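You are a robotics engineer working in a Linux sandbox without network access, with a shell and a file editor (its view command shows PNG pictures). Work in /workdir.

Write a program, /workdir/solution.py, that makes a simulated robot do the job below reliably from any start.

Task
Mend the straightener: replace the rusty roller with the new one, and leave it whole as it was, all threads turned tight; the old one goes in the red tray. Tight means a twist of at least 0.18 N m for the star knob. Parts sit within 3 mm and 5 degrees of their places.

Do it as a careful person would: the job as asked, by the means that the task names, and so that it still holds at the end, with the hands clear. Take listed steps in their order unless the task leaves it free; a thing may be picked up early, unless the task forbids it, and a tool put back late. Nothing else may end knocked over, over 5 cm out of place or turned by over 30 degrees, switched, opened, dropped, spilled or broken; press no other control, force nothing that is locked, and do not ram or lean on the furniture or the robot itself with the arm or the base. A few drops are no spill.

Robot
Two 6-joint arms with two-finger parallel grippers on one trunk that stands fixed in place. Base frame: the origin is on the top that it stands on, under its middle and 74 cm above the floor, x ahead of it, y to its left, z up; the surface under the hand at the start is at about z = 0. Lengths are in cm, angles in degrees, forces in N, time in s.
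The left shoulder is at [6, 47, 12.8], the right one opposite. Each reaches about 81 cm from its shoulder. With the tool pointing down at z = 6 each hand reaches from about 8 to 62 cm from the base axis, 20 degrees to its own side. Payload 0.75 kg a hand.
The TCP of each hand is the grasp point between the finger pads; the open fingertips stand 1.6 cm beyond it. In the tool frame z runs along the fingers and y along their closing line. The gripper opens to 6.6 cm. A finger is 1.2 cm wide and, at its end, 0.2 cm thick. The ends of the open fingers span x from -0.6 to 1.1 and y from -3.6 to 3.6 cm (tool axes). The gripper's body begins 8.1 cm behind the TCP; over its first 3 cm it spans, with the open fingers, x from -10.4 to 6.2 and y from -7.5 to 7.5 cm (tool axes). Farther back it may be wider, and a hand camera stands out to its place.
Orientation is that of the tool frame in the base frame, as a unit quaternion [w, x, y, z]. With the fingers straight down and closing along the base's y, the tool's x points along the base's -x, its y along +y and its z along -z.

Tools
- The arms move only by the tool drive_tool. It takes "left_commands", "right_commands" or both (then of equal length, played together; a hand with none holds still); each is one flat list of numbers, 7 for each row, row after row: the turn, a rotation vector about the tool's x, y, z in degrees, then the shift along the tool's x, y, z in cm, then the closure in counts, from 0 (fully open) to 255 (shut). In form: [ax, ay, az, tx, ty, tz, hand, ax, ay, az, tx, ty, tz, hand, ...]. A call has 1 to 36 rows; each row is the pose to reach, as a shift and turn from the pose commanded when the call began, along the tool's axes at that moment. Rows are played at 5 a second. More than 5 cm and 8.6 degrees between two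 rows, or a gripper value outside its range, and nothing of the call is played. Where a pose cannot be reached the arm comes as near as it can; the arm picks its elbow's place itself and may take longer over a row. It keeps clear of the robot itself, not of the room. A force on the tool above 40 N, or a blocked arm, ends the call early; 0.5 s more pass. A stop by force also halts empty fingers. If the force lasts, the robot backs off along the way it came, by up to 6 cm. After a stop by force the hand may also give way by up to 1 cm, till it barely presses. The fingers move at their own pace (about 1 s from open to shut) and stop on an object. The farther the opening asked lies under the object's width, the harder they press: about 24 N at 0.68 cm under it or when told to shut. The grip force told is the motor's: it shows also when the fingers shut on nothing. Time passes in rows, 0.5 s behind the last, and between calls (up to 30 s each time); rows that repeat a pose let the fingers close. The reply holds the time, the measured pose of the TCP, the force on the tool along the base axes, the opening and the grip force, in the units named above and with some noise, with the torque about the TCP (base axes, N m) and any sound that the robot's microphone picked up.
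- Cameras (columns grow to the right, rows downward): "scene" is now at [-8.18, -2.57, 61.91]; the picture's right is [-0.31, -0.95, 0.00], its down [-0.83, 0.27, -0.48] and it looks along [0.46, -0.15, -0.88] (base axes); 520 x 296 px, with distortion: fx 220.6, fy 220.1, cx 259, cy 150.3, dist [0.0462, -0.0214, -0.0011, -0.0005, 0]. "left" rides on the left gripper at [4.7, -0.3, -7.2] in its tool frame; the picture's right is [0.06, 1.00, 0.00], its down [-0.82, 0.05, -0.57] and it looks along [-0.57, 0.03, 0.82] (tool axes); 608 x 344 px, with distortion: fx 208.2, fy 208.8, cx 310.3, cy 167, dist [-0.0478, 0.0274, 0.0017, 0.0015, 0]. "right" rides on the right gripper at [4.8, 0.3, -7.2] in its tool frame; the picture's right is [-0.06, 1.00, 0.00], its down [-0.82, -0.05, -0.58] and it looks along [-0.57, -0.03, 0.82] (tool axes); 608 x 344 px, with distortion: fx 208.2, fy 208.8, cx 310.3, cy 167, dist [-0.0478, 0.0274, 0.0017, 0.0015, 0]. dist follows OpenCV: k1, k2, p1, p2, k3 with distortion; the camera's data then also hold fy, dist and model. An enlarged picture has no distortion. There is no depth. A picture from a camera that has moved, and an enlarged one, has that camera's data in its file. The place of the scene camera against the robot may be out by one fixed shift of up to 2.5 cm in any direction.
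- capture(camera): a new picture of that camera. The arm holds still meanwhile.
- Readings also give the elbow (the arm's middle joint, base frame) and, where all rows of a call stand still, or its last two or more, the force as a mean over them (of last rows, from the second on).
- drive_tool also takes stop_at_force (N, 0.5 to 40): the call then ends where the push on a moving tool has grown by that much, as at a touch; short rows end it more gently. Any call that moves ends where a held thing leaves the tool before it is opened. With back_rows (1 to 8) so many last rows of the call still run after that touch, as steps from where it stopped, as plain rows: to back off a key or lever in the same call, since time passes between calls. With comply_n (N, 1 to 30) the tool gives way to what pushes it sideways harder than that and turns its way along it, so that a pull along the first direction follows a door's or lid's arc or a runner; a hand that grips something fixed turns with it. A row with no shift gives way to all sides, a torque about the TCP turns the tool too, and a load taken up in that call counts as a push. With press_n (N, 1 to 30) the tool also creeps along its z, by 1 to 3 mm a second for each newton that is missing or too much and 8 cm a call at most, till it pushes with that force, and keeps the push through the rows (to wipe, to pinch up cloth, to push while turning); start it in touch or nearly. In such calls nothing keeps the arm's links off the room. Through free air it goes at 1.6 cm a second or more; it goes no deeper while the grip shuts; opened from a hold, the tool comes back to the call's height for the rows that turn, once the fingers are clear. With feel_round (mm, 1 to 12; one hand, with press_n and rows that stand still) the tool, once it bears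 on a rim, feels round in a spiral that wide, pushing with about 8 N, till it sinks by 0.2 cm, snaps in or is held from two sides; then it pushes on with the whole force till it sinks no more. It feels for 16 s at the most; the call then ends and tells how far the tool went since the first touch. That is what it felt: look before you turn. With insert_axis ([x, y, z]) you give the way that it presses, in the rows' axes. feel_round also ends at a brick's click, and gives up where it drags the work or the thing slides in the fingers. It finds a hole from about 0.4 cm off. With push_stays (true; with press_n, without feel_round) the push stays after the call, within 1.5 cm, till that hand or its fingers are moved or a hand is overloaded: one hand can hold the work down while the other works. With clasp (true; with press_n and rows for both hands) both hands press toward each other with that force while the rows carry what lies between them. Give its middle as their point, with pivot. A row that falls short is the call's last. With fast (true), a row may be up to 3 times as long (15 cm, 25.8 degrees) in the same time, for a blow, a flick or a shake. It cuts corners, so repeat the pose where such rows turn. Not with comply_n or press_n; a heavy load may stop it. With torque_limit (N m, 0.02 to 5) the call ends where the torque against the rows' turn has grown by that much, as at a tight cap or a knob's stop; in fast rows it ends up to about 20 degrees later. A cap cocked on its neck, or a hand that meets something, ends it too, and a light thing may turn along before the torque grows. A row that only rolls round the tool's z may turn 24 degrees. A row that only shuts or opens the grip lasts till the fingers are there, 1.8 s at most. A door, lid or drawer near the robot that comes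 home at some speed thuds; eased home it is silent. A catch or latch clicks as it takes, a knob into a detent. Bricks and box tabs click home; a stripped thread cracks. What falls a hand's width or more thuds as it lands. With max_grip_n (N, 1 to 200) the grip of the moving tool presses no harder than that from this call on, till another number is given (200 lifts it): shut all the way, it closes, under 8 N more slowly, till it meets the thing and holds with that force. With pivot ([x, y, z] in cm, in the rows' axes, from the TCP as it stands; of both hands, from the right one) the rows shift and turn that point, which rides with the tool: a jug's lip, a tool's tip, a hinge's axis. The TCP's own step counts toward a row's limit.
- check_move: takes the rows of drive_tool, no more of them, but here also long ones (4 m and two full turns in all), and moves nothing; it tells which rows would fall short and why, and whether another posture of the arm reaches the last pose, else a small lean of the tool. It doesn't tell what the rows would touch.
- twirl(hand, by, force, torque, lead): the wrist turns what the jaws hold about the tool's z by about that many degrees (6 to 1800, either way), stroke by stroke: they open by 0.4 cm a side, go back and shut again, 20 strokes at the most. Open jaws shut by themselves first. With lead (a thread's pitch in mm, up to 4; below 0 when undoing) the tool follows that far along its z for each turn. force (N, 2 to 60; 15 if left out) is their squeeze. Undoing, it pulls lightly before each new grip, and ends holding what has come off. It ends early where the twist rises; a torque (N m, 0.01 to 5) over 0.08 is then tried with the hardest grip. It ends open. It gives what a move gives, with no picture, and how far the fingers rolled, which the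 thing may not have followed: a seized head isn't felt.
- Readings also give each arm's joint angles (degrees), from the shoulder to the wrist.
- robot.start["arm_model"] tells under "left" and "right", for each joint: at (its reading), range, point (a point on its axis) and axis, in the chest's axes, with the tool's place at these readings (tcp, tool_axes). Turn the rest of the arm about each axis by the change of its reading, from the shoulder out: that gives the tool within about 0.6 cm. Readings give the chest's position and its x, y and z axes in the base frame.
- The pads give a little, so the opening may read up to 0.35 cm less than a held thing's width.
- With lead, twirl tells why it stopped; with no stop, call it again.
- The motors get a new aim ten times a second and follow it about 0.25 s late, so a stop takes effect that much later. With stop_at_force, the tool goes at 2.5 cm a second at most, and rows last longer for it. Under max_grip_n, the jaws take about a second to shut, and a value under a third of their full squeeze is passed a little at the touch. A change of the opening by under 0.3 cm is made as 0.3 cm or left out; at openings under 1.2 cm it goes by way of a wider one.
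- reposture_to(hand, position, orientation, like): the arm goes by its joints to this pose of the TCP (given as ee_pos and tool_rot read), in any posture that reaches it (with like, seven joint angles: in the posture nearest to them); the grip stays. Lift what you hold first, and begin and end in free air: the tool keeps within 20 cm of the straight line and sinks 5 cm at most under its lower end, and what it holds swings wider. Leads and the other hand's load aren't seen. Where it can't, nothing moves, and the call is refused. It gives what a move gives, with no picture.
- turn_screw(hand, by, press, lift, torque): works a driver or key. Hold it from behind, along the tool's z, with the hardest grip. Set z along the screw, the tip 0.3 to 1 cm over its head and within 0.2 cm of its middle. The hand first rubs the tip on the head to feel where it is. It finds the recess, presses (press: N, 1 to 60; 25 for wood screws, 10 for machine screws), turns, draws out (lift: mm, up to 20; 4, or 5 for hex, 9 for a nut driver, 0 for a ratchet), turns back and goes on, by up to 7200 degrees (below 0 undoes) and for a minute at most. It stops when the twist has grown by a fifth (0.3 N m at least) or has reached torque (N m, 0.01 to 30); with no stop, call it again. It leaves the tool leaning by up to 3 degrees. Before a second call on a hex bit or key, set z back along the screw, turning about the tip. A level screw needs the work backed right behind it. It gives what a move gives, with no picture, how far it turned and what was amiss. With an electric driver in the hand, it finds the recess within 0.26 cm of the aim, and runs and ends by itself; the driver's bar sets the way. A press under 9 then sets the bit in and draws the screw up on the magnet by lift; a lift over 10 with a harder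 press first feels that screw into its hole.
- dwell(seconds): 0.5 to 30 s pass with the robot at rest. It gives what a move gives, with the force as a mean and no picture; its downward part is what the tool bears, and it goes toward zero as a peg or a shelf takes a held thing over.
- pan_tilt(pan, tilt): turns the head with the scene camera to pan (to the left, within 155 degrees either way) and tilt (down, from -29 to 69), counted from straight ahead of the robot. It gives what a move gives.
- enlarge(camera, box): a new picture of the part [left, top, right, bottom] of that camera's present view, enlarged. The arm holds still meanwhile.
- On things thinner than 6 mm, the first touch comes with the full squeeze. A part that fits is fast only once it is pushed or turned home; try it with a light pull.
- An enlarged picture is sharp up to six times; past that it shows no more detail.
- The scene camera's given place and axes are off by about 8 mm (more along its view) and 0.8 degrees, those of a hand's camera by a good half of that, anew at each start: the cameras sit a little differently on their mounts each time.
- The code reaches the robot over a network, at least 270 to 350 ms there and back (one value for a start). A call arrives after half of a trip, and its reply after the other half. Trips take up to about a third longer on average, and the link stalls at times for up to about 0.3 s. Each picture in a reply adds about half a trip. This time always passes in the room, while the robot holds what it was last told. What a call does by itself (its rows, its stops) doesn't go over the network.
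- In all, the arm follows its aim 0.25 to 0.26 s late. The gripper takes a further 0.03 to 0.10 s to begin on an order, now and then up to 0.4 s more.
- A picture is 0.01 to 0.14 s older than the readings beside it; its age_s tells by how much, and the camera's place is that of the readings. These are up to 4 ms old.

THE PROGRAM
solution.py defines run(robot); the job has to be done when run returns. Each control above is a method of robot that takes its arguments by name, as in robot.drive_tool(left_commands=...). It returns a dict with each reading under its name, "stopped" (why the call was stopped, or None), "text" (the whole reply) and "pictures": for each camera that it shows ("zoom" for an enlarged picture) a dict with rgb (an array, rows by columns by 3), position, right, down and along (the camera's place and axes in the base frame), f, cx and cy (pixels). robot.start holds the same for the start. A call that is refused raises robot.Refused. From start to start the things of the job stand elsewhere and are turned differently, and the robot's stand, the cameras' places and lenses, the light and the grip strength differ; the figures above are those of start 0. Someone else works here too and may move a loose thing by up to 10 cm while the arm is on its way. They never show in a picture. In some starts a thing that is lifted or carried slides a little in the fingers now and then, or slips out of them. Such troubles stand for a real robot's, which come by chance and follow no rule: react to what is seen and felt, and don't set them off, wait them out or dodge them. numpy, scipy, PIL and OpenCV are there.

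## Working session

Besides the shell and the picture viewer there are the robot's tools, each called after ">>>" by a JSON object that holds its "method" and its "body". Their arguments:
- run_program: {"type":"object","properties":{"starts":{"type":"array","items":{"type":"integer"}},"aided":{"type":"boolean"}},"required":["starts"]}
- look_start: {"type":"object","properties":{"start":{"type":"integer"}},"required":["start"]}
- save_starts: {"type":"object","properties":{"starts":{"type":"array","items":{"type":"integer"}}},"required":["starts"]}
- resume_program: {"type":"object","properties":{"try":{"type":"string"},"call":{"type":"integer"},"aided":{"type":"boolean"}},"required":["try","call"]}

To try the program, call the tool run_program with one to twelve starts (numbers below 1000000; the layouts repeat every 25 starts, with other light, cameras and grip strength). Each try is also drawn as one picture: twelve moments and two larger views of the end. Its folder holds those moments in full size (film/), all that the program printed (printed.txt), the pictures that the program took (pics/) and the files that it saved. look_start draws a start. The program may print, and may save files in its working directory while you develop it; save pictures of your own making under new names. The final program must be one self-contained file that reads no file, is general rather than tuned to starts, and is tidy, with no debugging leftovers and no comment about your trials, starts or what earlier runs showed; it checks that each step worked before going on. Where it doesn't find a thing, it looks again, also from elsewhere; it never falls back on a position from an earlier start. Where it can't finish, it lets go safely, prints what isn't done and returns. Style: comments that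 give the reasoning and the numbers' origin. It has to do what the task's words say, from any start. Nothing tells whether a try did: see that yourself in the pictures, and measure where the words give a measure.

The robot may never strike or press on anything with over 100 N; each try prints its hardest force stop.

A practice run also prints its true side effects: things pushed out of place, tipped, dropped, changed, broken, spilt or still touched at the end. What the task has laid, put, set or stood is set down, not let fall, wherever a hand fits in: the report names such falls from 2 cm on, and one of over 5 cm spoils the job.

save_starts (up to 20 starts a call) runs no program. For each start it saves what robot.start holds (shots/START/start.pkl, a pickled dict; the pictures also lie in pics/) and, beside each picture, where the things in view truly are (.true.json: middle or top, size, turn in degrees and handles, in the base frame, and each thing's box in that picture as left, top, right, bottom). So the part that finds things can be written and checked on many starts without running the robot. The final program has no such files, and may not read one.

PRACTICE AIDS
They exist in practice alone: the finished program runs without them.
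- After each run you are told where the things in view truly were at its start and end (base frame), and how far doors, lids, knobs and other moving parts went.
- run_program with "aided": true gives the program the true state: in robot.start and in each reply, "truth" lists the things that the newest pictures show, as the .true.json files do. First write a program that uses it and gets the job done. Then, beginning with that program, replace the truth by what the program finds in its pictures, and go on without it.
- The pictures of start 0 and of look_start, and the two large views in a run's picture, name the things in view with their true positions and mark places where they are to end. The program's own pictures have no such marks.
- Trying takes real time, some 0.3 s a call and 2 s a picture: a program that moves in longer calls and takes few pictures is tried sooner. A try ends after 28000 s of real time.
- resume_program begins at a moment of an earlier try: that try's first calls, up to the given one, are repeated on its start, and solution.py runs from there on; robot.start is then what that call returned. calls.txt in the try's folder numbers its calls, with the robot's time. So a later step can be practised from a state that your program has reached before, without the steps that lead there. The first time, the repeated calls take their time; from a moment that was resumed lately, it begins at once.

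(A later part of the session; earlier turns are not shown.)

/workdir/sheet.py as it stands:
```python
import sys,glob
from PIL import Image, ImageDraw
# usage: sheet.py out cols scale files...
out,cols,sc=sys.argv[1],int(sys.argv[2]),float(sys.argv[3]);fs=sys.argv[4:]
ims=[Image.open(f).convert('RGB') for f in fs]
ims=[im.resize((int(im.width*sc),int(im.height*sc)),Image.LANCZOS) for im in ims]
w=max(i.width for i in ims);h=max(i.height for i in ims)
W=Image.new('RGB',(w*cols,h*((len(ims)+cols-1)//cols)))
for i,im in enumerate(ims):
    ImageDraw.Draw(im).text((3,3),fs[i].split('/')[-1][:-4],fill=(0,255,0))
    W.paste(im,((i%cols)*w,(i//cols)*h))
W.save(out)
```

View /workdir/runs/011_start13/film.png

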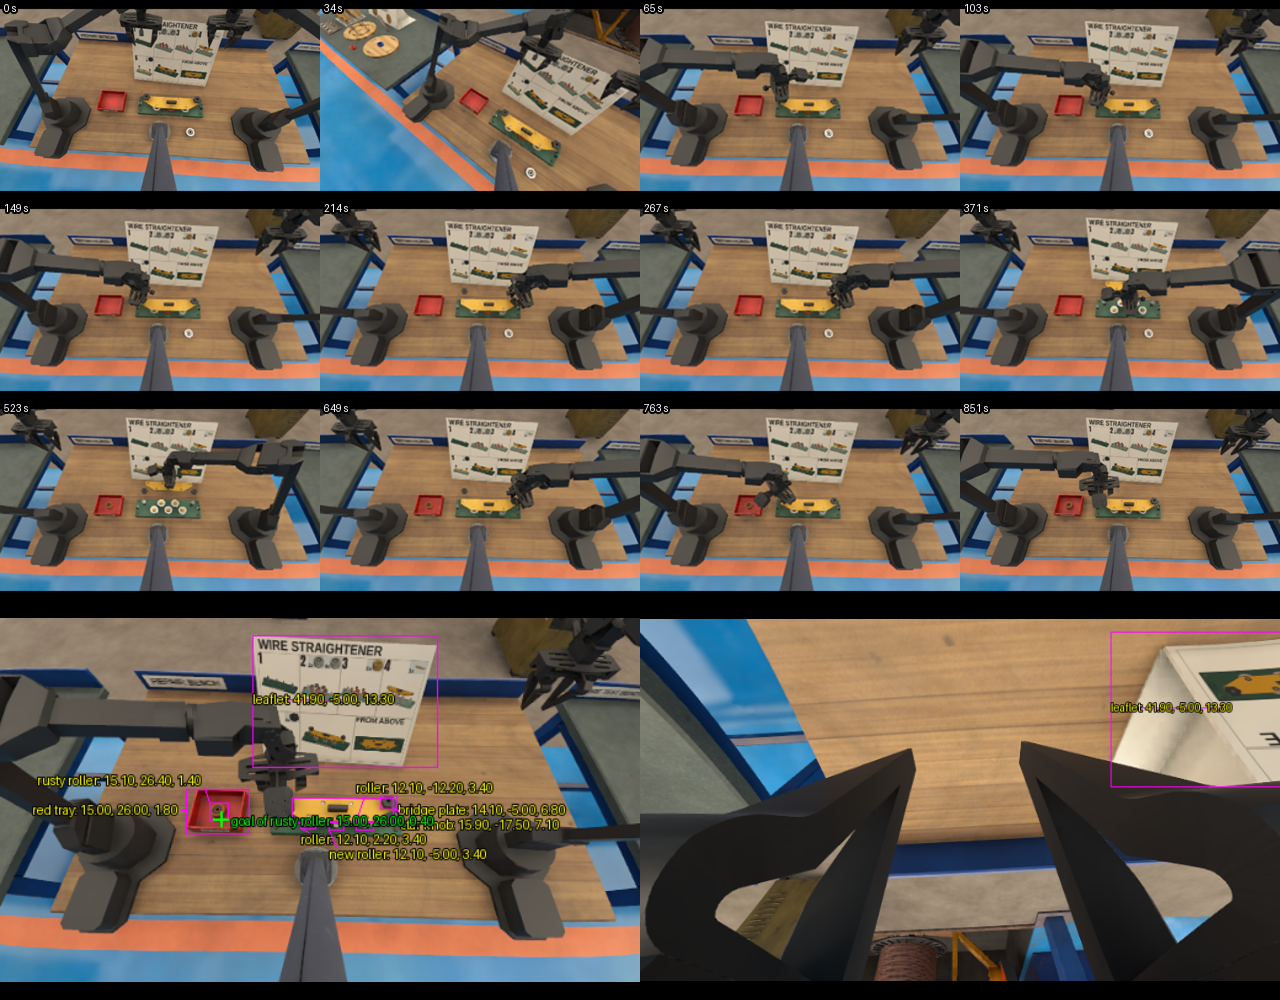

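```bash
cd /workdir; cut -c1-190 runs/011_start1/printed.txt | sed -n 1,95p
```

```text
[3 2s] spot scene leaflet False None rel None true [([38.1, -4.4, 13.3], -101.0, 0)]
[6 11s] spot scene leaflet False None rel None true [([38.1, -4.4, 13.3], -101.0, 0)]
[6 11s] spot scene leaflet False None rel None true [([38.1, -4.4, 13.3], -101.0, 0)]
[9 22s] spot scene leaflet False None rel None true [([38.1, -4.4, 13.3], -101.0, 0)]
[9 22s] spot scene leaflet True [37.33 -5.9  -0.  ] r[ -0.01   0.   -11.25] rel [23.55  6.13 -0.  ] r[ -0.01   0.   -11.2 ] true [([38.1, -4.4, 13.3], -101.0, 0)]
[9 22s] spot scene red tray False None rel None true [([15.0, 21.0, 0.4], -90.0, None), ([15.0, 21.0, 1.8], -90.0, 0)]
[12 34s] spot scene red tray False None rel None true [([15.0, 21.0, 0.4], -90.0, None), ([15.0, 21.0, 1.8], -90.0, 0)]
[12 34s] spot scene red tray False None rel None true [([15.0, 21.0, 0.4], -90.0, None), ([15.0, 21.0, 1.8], -90.0, 0)]
[15 39s] spot scene red tray False None rel None true [([15.0, 21.0, 0.4], -90.0, None), ([15.0, 21.0, 1.8], -90.0, 0)]
[15 39s] spot scene red tray False None rel None true [([15.0, 21.0, 0.4], -90.0, None), ([15.0, 21.0, 1.8], -90.0, 0)]
[18 44s] spot scene red tray False None rel None true [([15.0, 21.0, 0.4], -90.0, None), ([15.0, 21.0, 1.8], -90.0, 0)]
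[18 44s] spot scene red tray True [15.26 19.05 -0.06] r[ 0.    0.   -0.07] rel [ 1.45 31.06 -0.06] r[ 0.    0.   -0.02] true [([15.0, 21.0, 0.4], -90.0, None)]
[18 44s] spot scene new roller False None rel None true []
[22 51s] spot scene new roller True [  3.2  -24.07  -0.07] r[0.02 0.04 0.  ] rel [-10.56 -12.06  -0.07] r[0.02 0.04 0.05] true [([3.6, -21.9, 1.0], -116.0, 0)]
[24 51s] calibrate right True
[25 60s] follow right miss[ 0.39  0.27  0.15 -0.18  0.05  0.29] [ 15.85 -24.57  15.71] h-261.6 lean[ 0.27 -0.39] F[1.2 0.1 2.7] M[-0.12 -0.04 -0.07] w6.61
[26 60s] orient right True turn[-0.73  1.57  1.48] shift[-2.07 -1.24  0.06]
[27 66s] follow right miss[ 0.24  0.   -0.06  0.03 -0.02  0.25] [ 15.33 -22.1   13.05] h75.1 lean[ 0.01 -0.24] F[1.3 0.5 2.9] M[-0.11 -0.01  0.13] w4.79
[28 66s] orient right True turn[-0.79  1.55  1.7 ] shift[0.06 0.03 0.09]
[29 66s] spot right first star knob True [ 15.35 -22.05   6.14] r[-0.22  0.03 29.98] rel [  1.89 -12.43   6.14] r[-0.22  0.03 30.03] true [([15.9, -22.5, 7.1], -90.0, 0)]
[32 72s] settle miss[-0.01  0.01 -0.12 -0.   -0.02 -0.01] [ 15.36 -22.1    8.31] h75.1 lean[0.01 0.01] F[-1.7 -0.5 -4.3] M[ 0.1  -0.08 -0.01] w4.79
[34 76s] roll -96 False [ 15.43 -22.04   8.46] h-20.2 lean[-0.06  0.17] F[-1.  -2.2 -3.8] M[0.07 0.04 0.07] w4.51
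[34 76s] settle miss[-0.17 -0.06 -0.44 -0.07 -0.08 -0.16] [ 15.43 -22.04   8.46] h-20.2 lean[-0.06  0.17] F[-1.  -2.2 -3.8] M[0.07 0.04 0.07] w4.51
[35 77s] clasp first star knob [ 15.44 -22.05   8.48] h-20.7 lean[-0.05  0.17] F[-1.3 -2.1 -0.9] M[ 0.08 -0.04  0.1 ] w3.33
[36 77s]    knob [([15.9, -22.5, 7.1], -90.0, 0)]
[37 79s] roll 4 False [ 15.44 -22.05   8.48] h-17.4 lean[-0.11  0.17] F[-1.8 -1.2 -1.8] M[-0.04 -0.04 -0.14] w3.33
[38 80s] roll 4 False [ 15.44 -22.05   8.48] h-13.8 lean[-0.17  0.15] F[-1.4 -1.1 -0.7] M[-0.05  0.12 -0.15] w3.33
[39 81s] roll 4 False [ 15.44 -22.05   8.48] h-9.8 lean[-0.23  0.14] F[-1.  -1.5  0.4] M[-0.02  0.1  -0.15] w3.33
[40 82s] roll 4 False [ 15.44 -22.05   8.48] h-5.6 lean[-0.18  0.23] F[-0.6 -1.5  0. ] M[-0.16  0.13 -0.13] w3.33
[41 83s] roll 4 False [ 15.44 -22.04   8.48] h-1.5 lean[-0.14  0.22] F[-1.2 -1.   0. ] M[ 0.04  0.07 -0.16] w3.33
[42 84s] roll 4 False [ 15.44 -22.04   8.49] h2.4 lean[-0.2   0.21] F[-1.6 -1.  -0.6] M[ 0.02  0.08 -0.14] w3.33
[43 85s] roll 4 False [ 15.44 -22.04   8.49] h6.5 lean[-0.16  0.2 ] F[-0.4 -0.7 -0.1] M[-0.01  0.04 -0.13] w3.33
[44 86s] roll 4 False [ 15.44 -22.04   8.49] h10.5 lean[-0.11  0.2 ] F[-1.4 -0.6  0. ] M[ 0.01  0.06 -0.15] w3.33
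[45 86s]    knob [([15.9, -22.5, 7.1], -60.0, 0)]
[46 89s] roll 120 False [ 15.43 -22.02   8.52] h-229.9 lean[-0.29  0.25] F[-1.5 -1.4 -0.4] M[-0.02  0.12 -0.11] w3.33
[47 89s]    knob [([15.9, -22.5, 7.2], 59.0, 0)]
[48 94s]  !! stopped in row 12 (right hand): the torque grew by the amount asked; the commanded pose is now the measured one ['stopped in row 12 (right hand): the torque grew by the amount a
[48 94s] roll -180 True [ 15.42 -22.02   8.49] h-29.3 lean[-0.38  0.19] F[-0.4  1.6  1.5] M[-0.15  0.03 -0.48] w3.33
[49 94s]    knob [([15.9, -22.5, 7.1], -106.0, 0)]
[50 96s]  !! stopped in row 4 (right hand): the torque grew by the amount asked; the commanded pose is now the measured one ['stopped in row 4 (right hand): the torque grew by the amount ask
[50 96s] roll -20 True [ 15.43 -22.04   8.49] h-30.5 lean[ 0.05 -0.03] F[-1.1  1.9  2.7] M[-0.14  0.04 -0.45] w3.29
[51 96s]    knob [([15.9, -22.5, 7.1], -106.0, 0)]
[52 99s] roll 120 False [ 15.41 -22.01   8.52] h89.4 lean[-0.05  0.13] F[ 0.  -0.5  0.4] M[ 0.07  0.26 -0.08] w3.29
[53 99s]    knob [([15.9, -22.5, 7.1], 14.0, 0)]
[54 104s]  !! stopped in row 21 (right hand): the torque grew by the amount asked; the commanded pose is now the measured one ['stopped in row 21 (right hand): the torque grew by the amount 
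[54 104s] roll -180 True [ 15.43 -22.04   8.48] h-26.3 lean[ 0.1  -0.06] F[0.9 1.1 2.5] M[-0.2   0.07 -0.38] w3.29
[55 104s]    knob [([15.9, -22.5, 7.1], -101.0, 0)]
[59 108s] calibrate left True
[60 113s] follow right miss[-0.8  -0.87  0.38  0.17 -0.09  0.33] [ 33.82 -46.91  21.67] h-0.4 lean[-0.87  0.8 ] F[-6.2  1.1 -3.1] M[ 0.04 -0.11 -0.09] w4.79
[61 121s] follow left miss[-1.42  0.6  -0.42 -0.18 -0.24  0.77] [15.57  3.12 15.23] h-98.3 lean[0.59 1.42] F[-0.7 10.  -2.9] M[-0.07  0.05  0.02] w6.61
[62 121s] orient left True turn[ 3.23 -0.53 -5.21] shift[ 0.25 -0.39 -0.08]
[63 127s] follow left miss[-1.06  0.09  0.23  0.16  0.03  0.91] [15.23  2.85 12.39] h-75.2 lean[0.09 1.06] F[ 1.7 -9.6  0.9] M[ 0.07  0.01 -0.1 ] w4.79
[64 127s] orient left True turn[ 3.35 -0.83 -5.36] shift[ 0.13 -0.43 -0.16]
[65 127s] spot left second star knob True [15.4   2.85  6.12] r[ 0.21 -0.12 30.01] rel [ 1.92 12.47  6.12] r[ 0.21 -0.12 30.07] true [([15.9, 2.5, 7.1], -90.0, 0)]
[67 132s] settle miss[ 0.13 -0.07 -0.1  -0.02 -0.01  0.04] [15.4   2.89  8.26] h-74.9 lean[-0.07 -0.13] F[-0.6 -1.5  2.2] M[ 0.01 -0.01  0.07] w4.79
[69 136s] roll -93 False [15.38  3.02  8.01] h-167.0 lean[-0.16  0.33] F[-0.3  0.4  2. ] M[ 0.09 -0.06  0.04] w4.51
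[70 137s] settle miss[-0.04  0.09  0.11 -0.08 -0.06  0.19] [15.46  2.94  8.11] h-168.1 lean[0.09 0.04] F[-0.2  0.8 -3.7] M[-0.04  0.03  0.06] w4.51
[71 138s] clasp second star knob [15.46  2.79  8.24] h-168.2 lean[ 0.12 -0.54] F[ 0.8 -2.9 -1.6] M[0.06 0.02 0.16] w3.33
[72 138s]    knob [([15.9, 2.5, 7.1], -90.0, 0)]
[73 139s] roll 4 False [15.46  2.79  8.24] h-164.7 lean[ 0.13 -0.52] F[-0.7  1.3 -3.5] M[-0.09  0.07 -0.1 ] w3.33
[74 140s] roll 4 False [15.46  2.79  8.24] h-160.9 lean[ 0.11 -0.41] F[ 0.1  1.8 -4. ] M[-0.08  0.01 -0.1 ] w3.33
[75 141s] roll 4 False [15.46  2.79  8.24] h-156.6 lean[ 0.1  -0.42] F[ 0.5  1.2 -3.1] M[-0.09  0.05 -0.06] w3.33
[76 142s] roll 4 False [15.46  2.79  8.24] h-153.0 lean[ 0.2  -0.39] F[ 0.5  0.9 -4.3] M[-0.09  0.04 -0.05] w3.33
[77 143s] roll 4 False [15.45  2.79  8.24] h-148.8 lean[ 0.21 -0.51] F[ 0.1  1.1 -3.2] M[-0.06  0.   -0.08] w3.33
[78 144s] roll 4 False [15.45  2.8   8.25] h-144.7 lean[ 0.19 -0.51] F[-1.1  0.6 -3.7] M[-0.07  0.06 -0.06] w3.33
[79 146s] roll 4 False [15.45  2.8   8.25] h-140.7 lean[ 0.28 -0.48] F[ 0.8  1.7 -4.1] M[-0.07  0.06 -0.08] w3.33
[80 147s] roll 4 False [15.45  2.8   8.25] h-136.7 lean[ 0.21 -0.37] F[ 0.3  2.4 -2. ] M[ 0.    0.11 -0.09] w3.33
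[81 147s]    knob [([15.9, 2.5, 7.1], -59.0, 0)]
[82 149s] roll 120 False [15.42  2.78  8.29] h-17.3 lean[ 0.13 -0.39] F[ 0.4  0.9 -0.9] M[ 0.29 -0.12 -0.11] w3.33
[83 149s]    knob [([15.9, 2.5, 7.2], 60.0, 0)]
[84 154s]  !! stopped in row 12 (left hand): the torque grew by the amount asked; the commanded pose is now the measured one ['stopped in row 12 (left hand): the torque grew by the amount as
[84 154s] roll -180 True [15.44  2.77  8.27] h-178.9 lean[ 0.22 -0.35] F[ 0.7 -0.4 -0.4] M[ 0.2   0.04 -0.43] w3.33
[85 154s]    knob [([15.9, 2.5, 7.1], -105.0, 0)]
[86 156s]  !! stopped in row 3 (left hand): the torque grew by the amount asked; the commanded pose is now the measured one ['stopped in row 3 (left hand): the torque grew by the amount aske
[86 156s] roll -20 True [15.42  2.77  8.27] h-179.9 lean[-0.01 -0.43] F[ 1.8 -3.1  4. ] M[ 0.16  0.09 -0.36] w3.29
[87 156s]    knob [([15.9, 2.5, 7.1], -105.0, 0)]
[88 157s] roll -3 False [15.42  2.77  8.27] h-180.8 lean[-0.01 -0.4 ] F[-0.2 -1.  -0.9] M[-0.04 -0.01  0.48] w3.29
[89 158s] roll -3 False [15.43  2.78  8.27] h-183.9 lean[ 0.09 -0.43] F[-1.6  2.9  0. ] M[-0.11  0.04  0.57] w3.33
[90 159s] roll -3 False [15.47  2.78  8.27] h-186.7 lean[ 0.07 -0.45] F[-0.5  2.2  0.4] M[0.07 0.04 0.6 ] w3.33
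[91 160s] roll -3 False [15.5   2.77  8.27] h-189.5 lean[ 0.05 -0.48] F[-1.2 -1.9  0.8] M[0.12 0.01 0.65] w3.33
[92 161s] roll -3 False [15.58  2.77  8.26] h-192.3 lean[ 0.15 -0.53] F[-0.7  2.   0.7] M[0.22 0.03 0.56] w3.36
[93 162s] roll -3 False [15.67  2.73  8.28] h-195.4 lean[ 0.21 -0.68] F[ 1.2 -4.1  0.5] M[0.12 0.06 0.53] w3.36
[94 164s] roll -3 False [15.75  2.7   8.25] h-198.8 lean[ 0.01 -0.89] F[ 1.8 -3.  -0.3] M[0.18 0.03 0.32] w3.36
[95 164s] roll -3 False [15.85  2.64  8.28] h-202.0 lean[ 0.19 -0.95] F[-0.2 -0.4  0.6] M[0.21 0.04 0.29] w3.33
[96 166s] roll -3 False [15.9   2.55  8.26] h-204.9 lean[ 0.34 -1.15] F[ 0.9 -4.4 -0.4] M[0.19 0.01 0.29] w3.29
[97 166s] roll -3 False [15.97  2.52  8.26] h-207.9 lean[ 0.43 -1.46] F[ 2.7 -6.7  0.2] M[ 0.24 -0.1   0.35] w3.25
[98 168s] roll -3 False [16.01  2.47  8.26] h-210.4 lean[ 0.48 -1.54] F[ 0.9 -3.5 -0.8] M[ 0.21 -0.06  0.5 ] w3.25
[99 169s] roll -3 False [16.07  2.43  8.28] h-213.2 lean[ 0.52 -1.6 ] F[ 1.9 -7.7 -0.8] M[ 0.25 -0.06  0.53] w3.25
[100 170s] roll -3 False [16.11  2.32  8.26] h-216.8 lean[ 0.61 -1.81] F[ 3.  -6.8 -1. ] M[ 0.2  -0.17  0.42] w3.22
[101 171s] roll -3 False [16.15  2.27  8.29] h-219.5 lean[ 0.59 -1.99] F[  2.2 -10.3  -3. ] M[ 0.23 -0.06  0.4 ] w3.18
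[102 171s]    knob [([15.9, 2.5, 7.1], -112.0, 0)]
[104 176s] roll 293 False [15.72  2.74  8.27] h71.1 lean[ 0.03 -0.65] F[ 0.8 -2.5  0.8] M[ 0.08  0.02 -0.05] w4.48
[108 180s] settle miss[ 0.03  0.01  0.13  0.07  0.03 -0.02] [15.31  2.85  8.32] h71.9 lean[ 0.01 -0.03] F[-0.3  1.7 -1.7] M[ 0.03 -0.01 -0.13] w4.48
[109 181s] clasp second star knob [15.45  2.78  8.33] h72.0 lean[ 0.04 -0.28] F[ 0.6  2.2 -1.1] M[-0.23 -0.07 -0.13] w3.39
[110 182s] roll -8 False [15.47  2.81  8.34] h65.4 lean[-0.16 -0.2 ] F[-1.1  1.3  0.5] M[-0.04 -0.02  0.36] w3.39
```

```bash
cd /workdir; grep -n "spot scene" runs/011_start13/printed.txt runs/011_start6/printed.txt | cut -c1-230; ls runs/011_start4/pics | head; python3 sheet.py tmp/a.png 2 1.2 $(ls runs/011_start4/pics/*.png | head -5 | tail -2) $(ls runs/011_start1/pics/*.png | head -5 | tail -2) $(ls runs/011_start13/pics/*.png | head -5 | tail -2); cat tmp/s1.py
```

```text
runs/011_start13/printed.txt:2:[3 1s] spot scene leaflet False None rel None true [([39.2, -4.8, 13.3], -93.0, 0)]
runs/011_start13/printed.txt:3:[6 11s] spot scene leaflet False None rel None true [([39.2, -4.8, 13.3], -93.0, 0)]
runs/011_start13/printed.txt:4:[6 11s] spot scene leaflet False None rel None true [([39.2, -4.8, 13.3], -93.0, 0)]
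runs/011_start13/printed.txt:5:[9 22s] spot scene leaflet False None rel None true [([39.2, -4.8, 13.3], -93.0, 0)]
runs/011_start13/printed.txt:6:[9 22s] spot scene leaflet False None rel None true [([39.2, -4.8, 13.3], -93.0, 0)]
runs/011_start13/printed.txt:7:[12 34s] spot scene leaflet False None rel None true [([39.2, -4.8, 13.3], -93.0, 0)]
runs/011_start13/printed.txt:8:[12 34s] spot scene leaflet True [ 0.15 17.86  0.  ] r[-0.    0.   -0.78] rel [-16.75  22.07   0.  ] r[-0.    0.    0.18] true [([39.2, -4.8, 13.3], -93.0, 0)]
runs/011_start13/printed.txt:9:[12 34s] spot scene red tray False None rel None true [([15.0, 26.0, 0.4], -90.0, None), ([15.0, 26.0, 1.8], -90.0, 0)]
runs/011_start13/printed.txt:10:[15 46s] spot scene red tray True [18.01 26.64 -0.04] r[-0.    0.   -1.13] rel [ 0.97 31.15 -0.04] r[-0.    0.   -0.18] true [([15.0, 26.0, 0.4], -90.0, None)]
runs/011_start13/printed.txt:11:[16 46s] spot scene new roller True [  3.21 -14.28  -0.06] r[0.02 0.01 0.  ] rel [-13.15 -10.01  -0.06] r[0.02 0.01 0.95] true [([1.0, -14.9, 1.0], 154.0, 0)]
runs/011_start6/printed.txt:2:[3 1s] spot scene leaflet False None rel None true [([42.1, -13.7, 13.3], -74.0, 0)]
runs/011_start6/printed.txt:3:[6 11s] spot scene leaflet False None rel None true [([42.1, -13.7, 13.3], -74.0, 0)]
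runs/011_start6/printed.txt:4:[6 11s] spot scene leaflet False None rel None true [([42.1, -13.7, 13.3], -74.0, 0)]
runs/011_start6/printed.txt:5:[9 22s] spot scene leaflet False None rel None true [([42.1, -13.7, 13.3], -74.0, 0)]
runs/011_start6/printed.txt:6:[9 22s] spot scene leaflet True [ 40.4  -13.84  -0.02] r[ 0.01 -0.01 15.01] rel [28.14 -2.27 -0.02] r[ 0.01 -0.01 15.26] true [([42.1, -13.7, 13.3], -74.0, 0)]
runs/011_start6/printed.txt:7:[9 22s] spot scene red tray False None rel None true [([15.0, 21.0, 0.4], -90.0, None), ([15.0, 21.0, 1.8], -90.0, 0)]
runs/011_start6/printed.txt:8:[12 34s] spot scene red tray True [12.87 19.83  0.02] r[-0.    0.    2.95] rel [ 0.46 31.28  0.02] r[-0.   0.   3.2] true [([15.0, 21.0, 0.4], -90.0, None)]
runs/011_start6/printed.txt:9:[13 34s] spot scene new roller True [ 20.4  -13.1   -0.02] r[0.02 0.03 0.  ] rel [ 8.13 -1.62 -0.02] r[0.02 0.03 0.25] true [([22.4, -11.7, 1.0], -37.0, 0)]
000_left.json
000_left.png
000_right.json
000_right.png
000_scene.json
000_scene.png
002_scene.json
002_scene.png
003_zoom.json
003_zoom.png
exec(open('/workdir/dev.py').read())
import time
def rep(v,m,fs,cov=()): return ' '.join(f'({f.share:.2f},{m.colour(v,f.frame,cov):.2f})' for f in fs)
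for s in range(30):
    v=View(shot(s)['pictures']['scene']);t=truth(s);C=v.given;t0=time.time()
    m=straightener_model();cs=search(v,C,m,np.array([20,0,0.]),32,np.arange(0,360,4),.6,count=2)
    fs=[fit_model([v],m,inverse(C)@c,2,[.6,.6,3,1.5,1.5,2]) for c in cs];f=max(fs,key=lambda f:f.count);W=C@f.frame
    Mt=pose((14,t['bridge plate']['centre'][1],0));t1=time.time()
    line=f'{s} {cs[0][:2,3]-W[:2,3]} {rep(v,m,fs)} {t1-t0:.1f}s'
    C=Mt@inverse(f.frame);cov=[(m,f.frame)]
    cs=search(v,C,tray_model(),np.array([20,0,0.]),40,np.arange(-90,90,6),.5,cov,2);fs=[fit_model([v],tray_model(),inverse(C)@c,1,[.3,.3,3,1,1,.3]) for c in cs]
    line+=f' tray {(C@fs[0].frame)[:2,3]-t["red tray"]["top"][:2]} {rep(v,tray_model(),fs)}'
    cs=search(v,C,leaflet_model(),np.array([35,0,0.]),30,np.arange(-44,46,2),.7,cov,2);fs=[fit_model([v],leaflet_model(),inverse(C)@c,1,[.3,.3,2,1,1,.3]) for c in cs]
    L=C@fs[0].frame
    line+=f' leaf {L[:2,3]-t["leaflet"]["centre"][:2]} {bearing(L[:,0])-wrap(t["leaflet"]["yaw"],90):.1f}' if 'leaflet' in t else f' leaf abs {L[:2,3]} {bearing(L[:,0]):.0f}'
    line+=f' {rep(v,leaflet_model(),fs)}';cov.append((leaflet_model(),fs[0].frame))
    r=roller_model(False);cs=search(v,C,r,np.array([15,0,0.]),45,[0],.25,cov,2);fs=[fit_model([v],r,inverse(C)@c,.4,[.3,.3,.1,.5,.5,.3]) for c in cs]
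    line+=f' roller {cs[0][:2,3]-t["new roller"]["centre"][:2]} {rep(v,r,fs)}'
    print(line)
```

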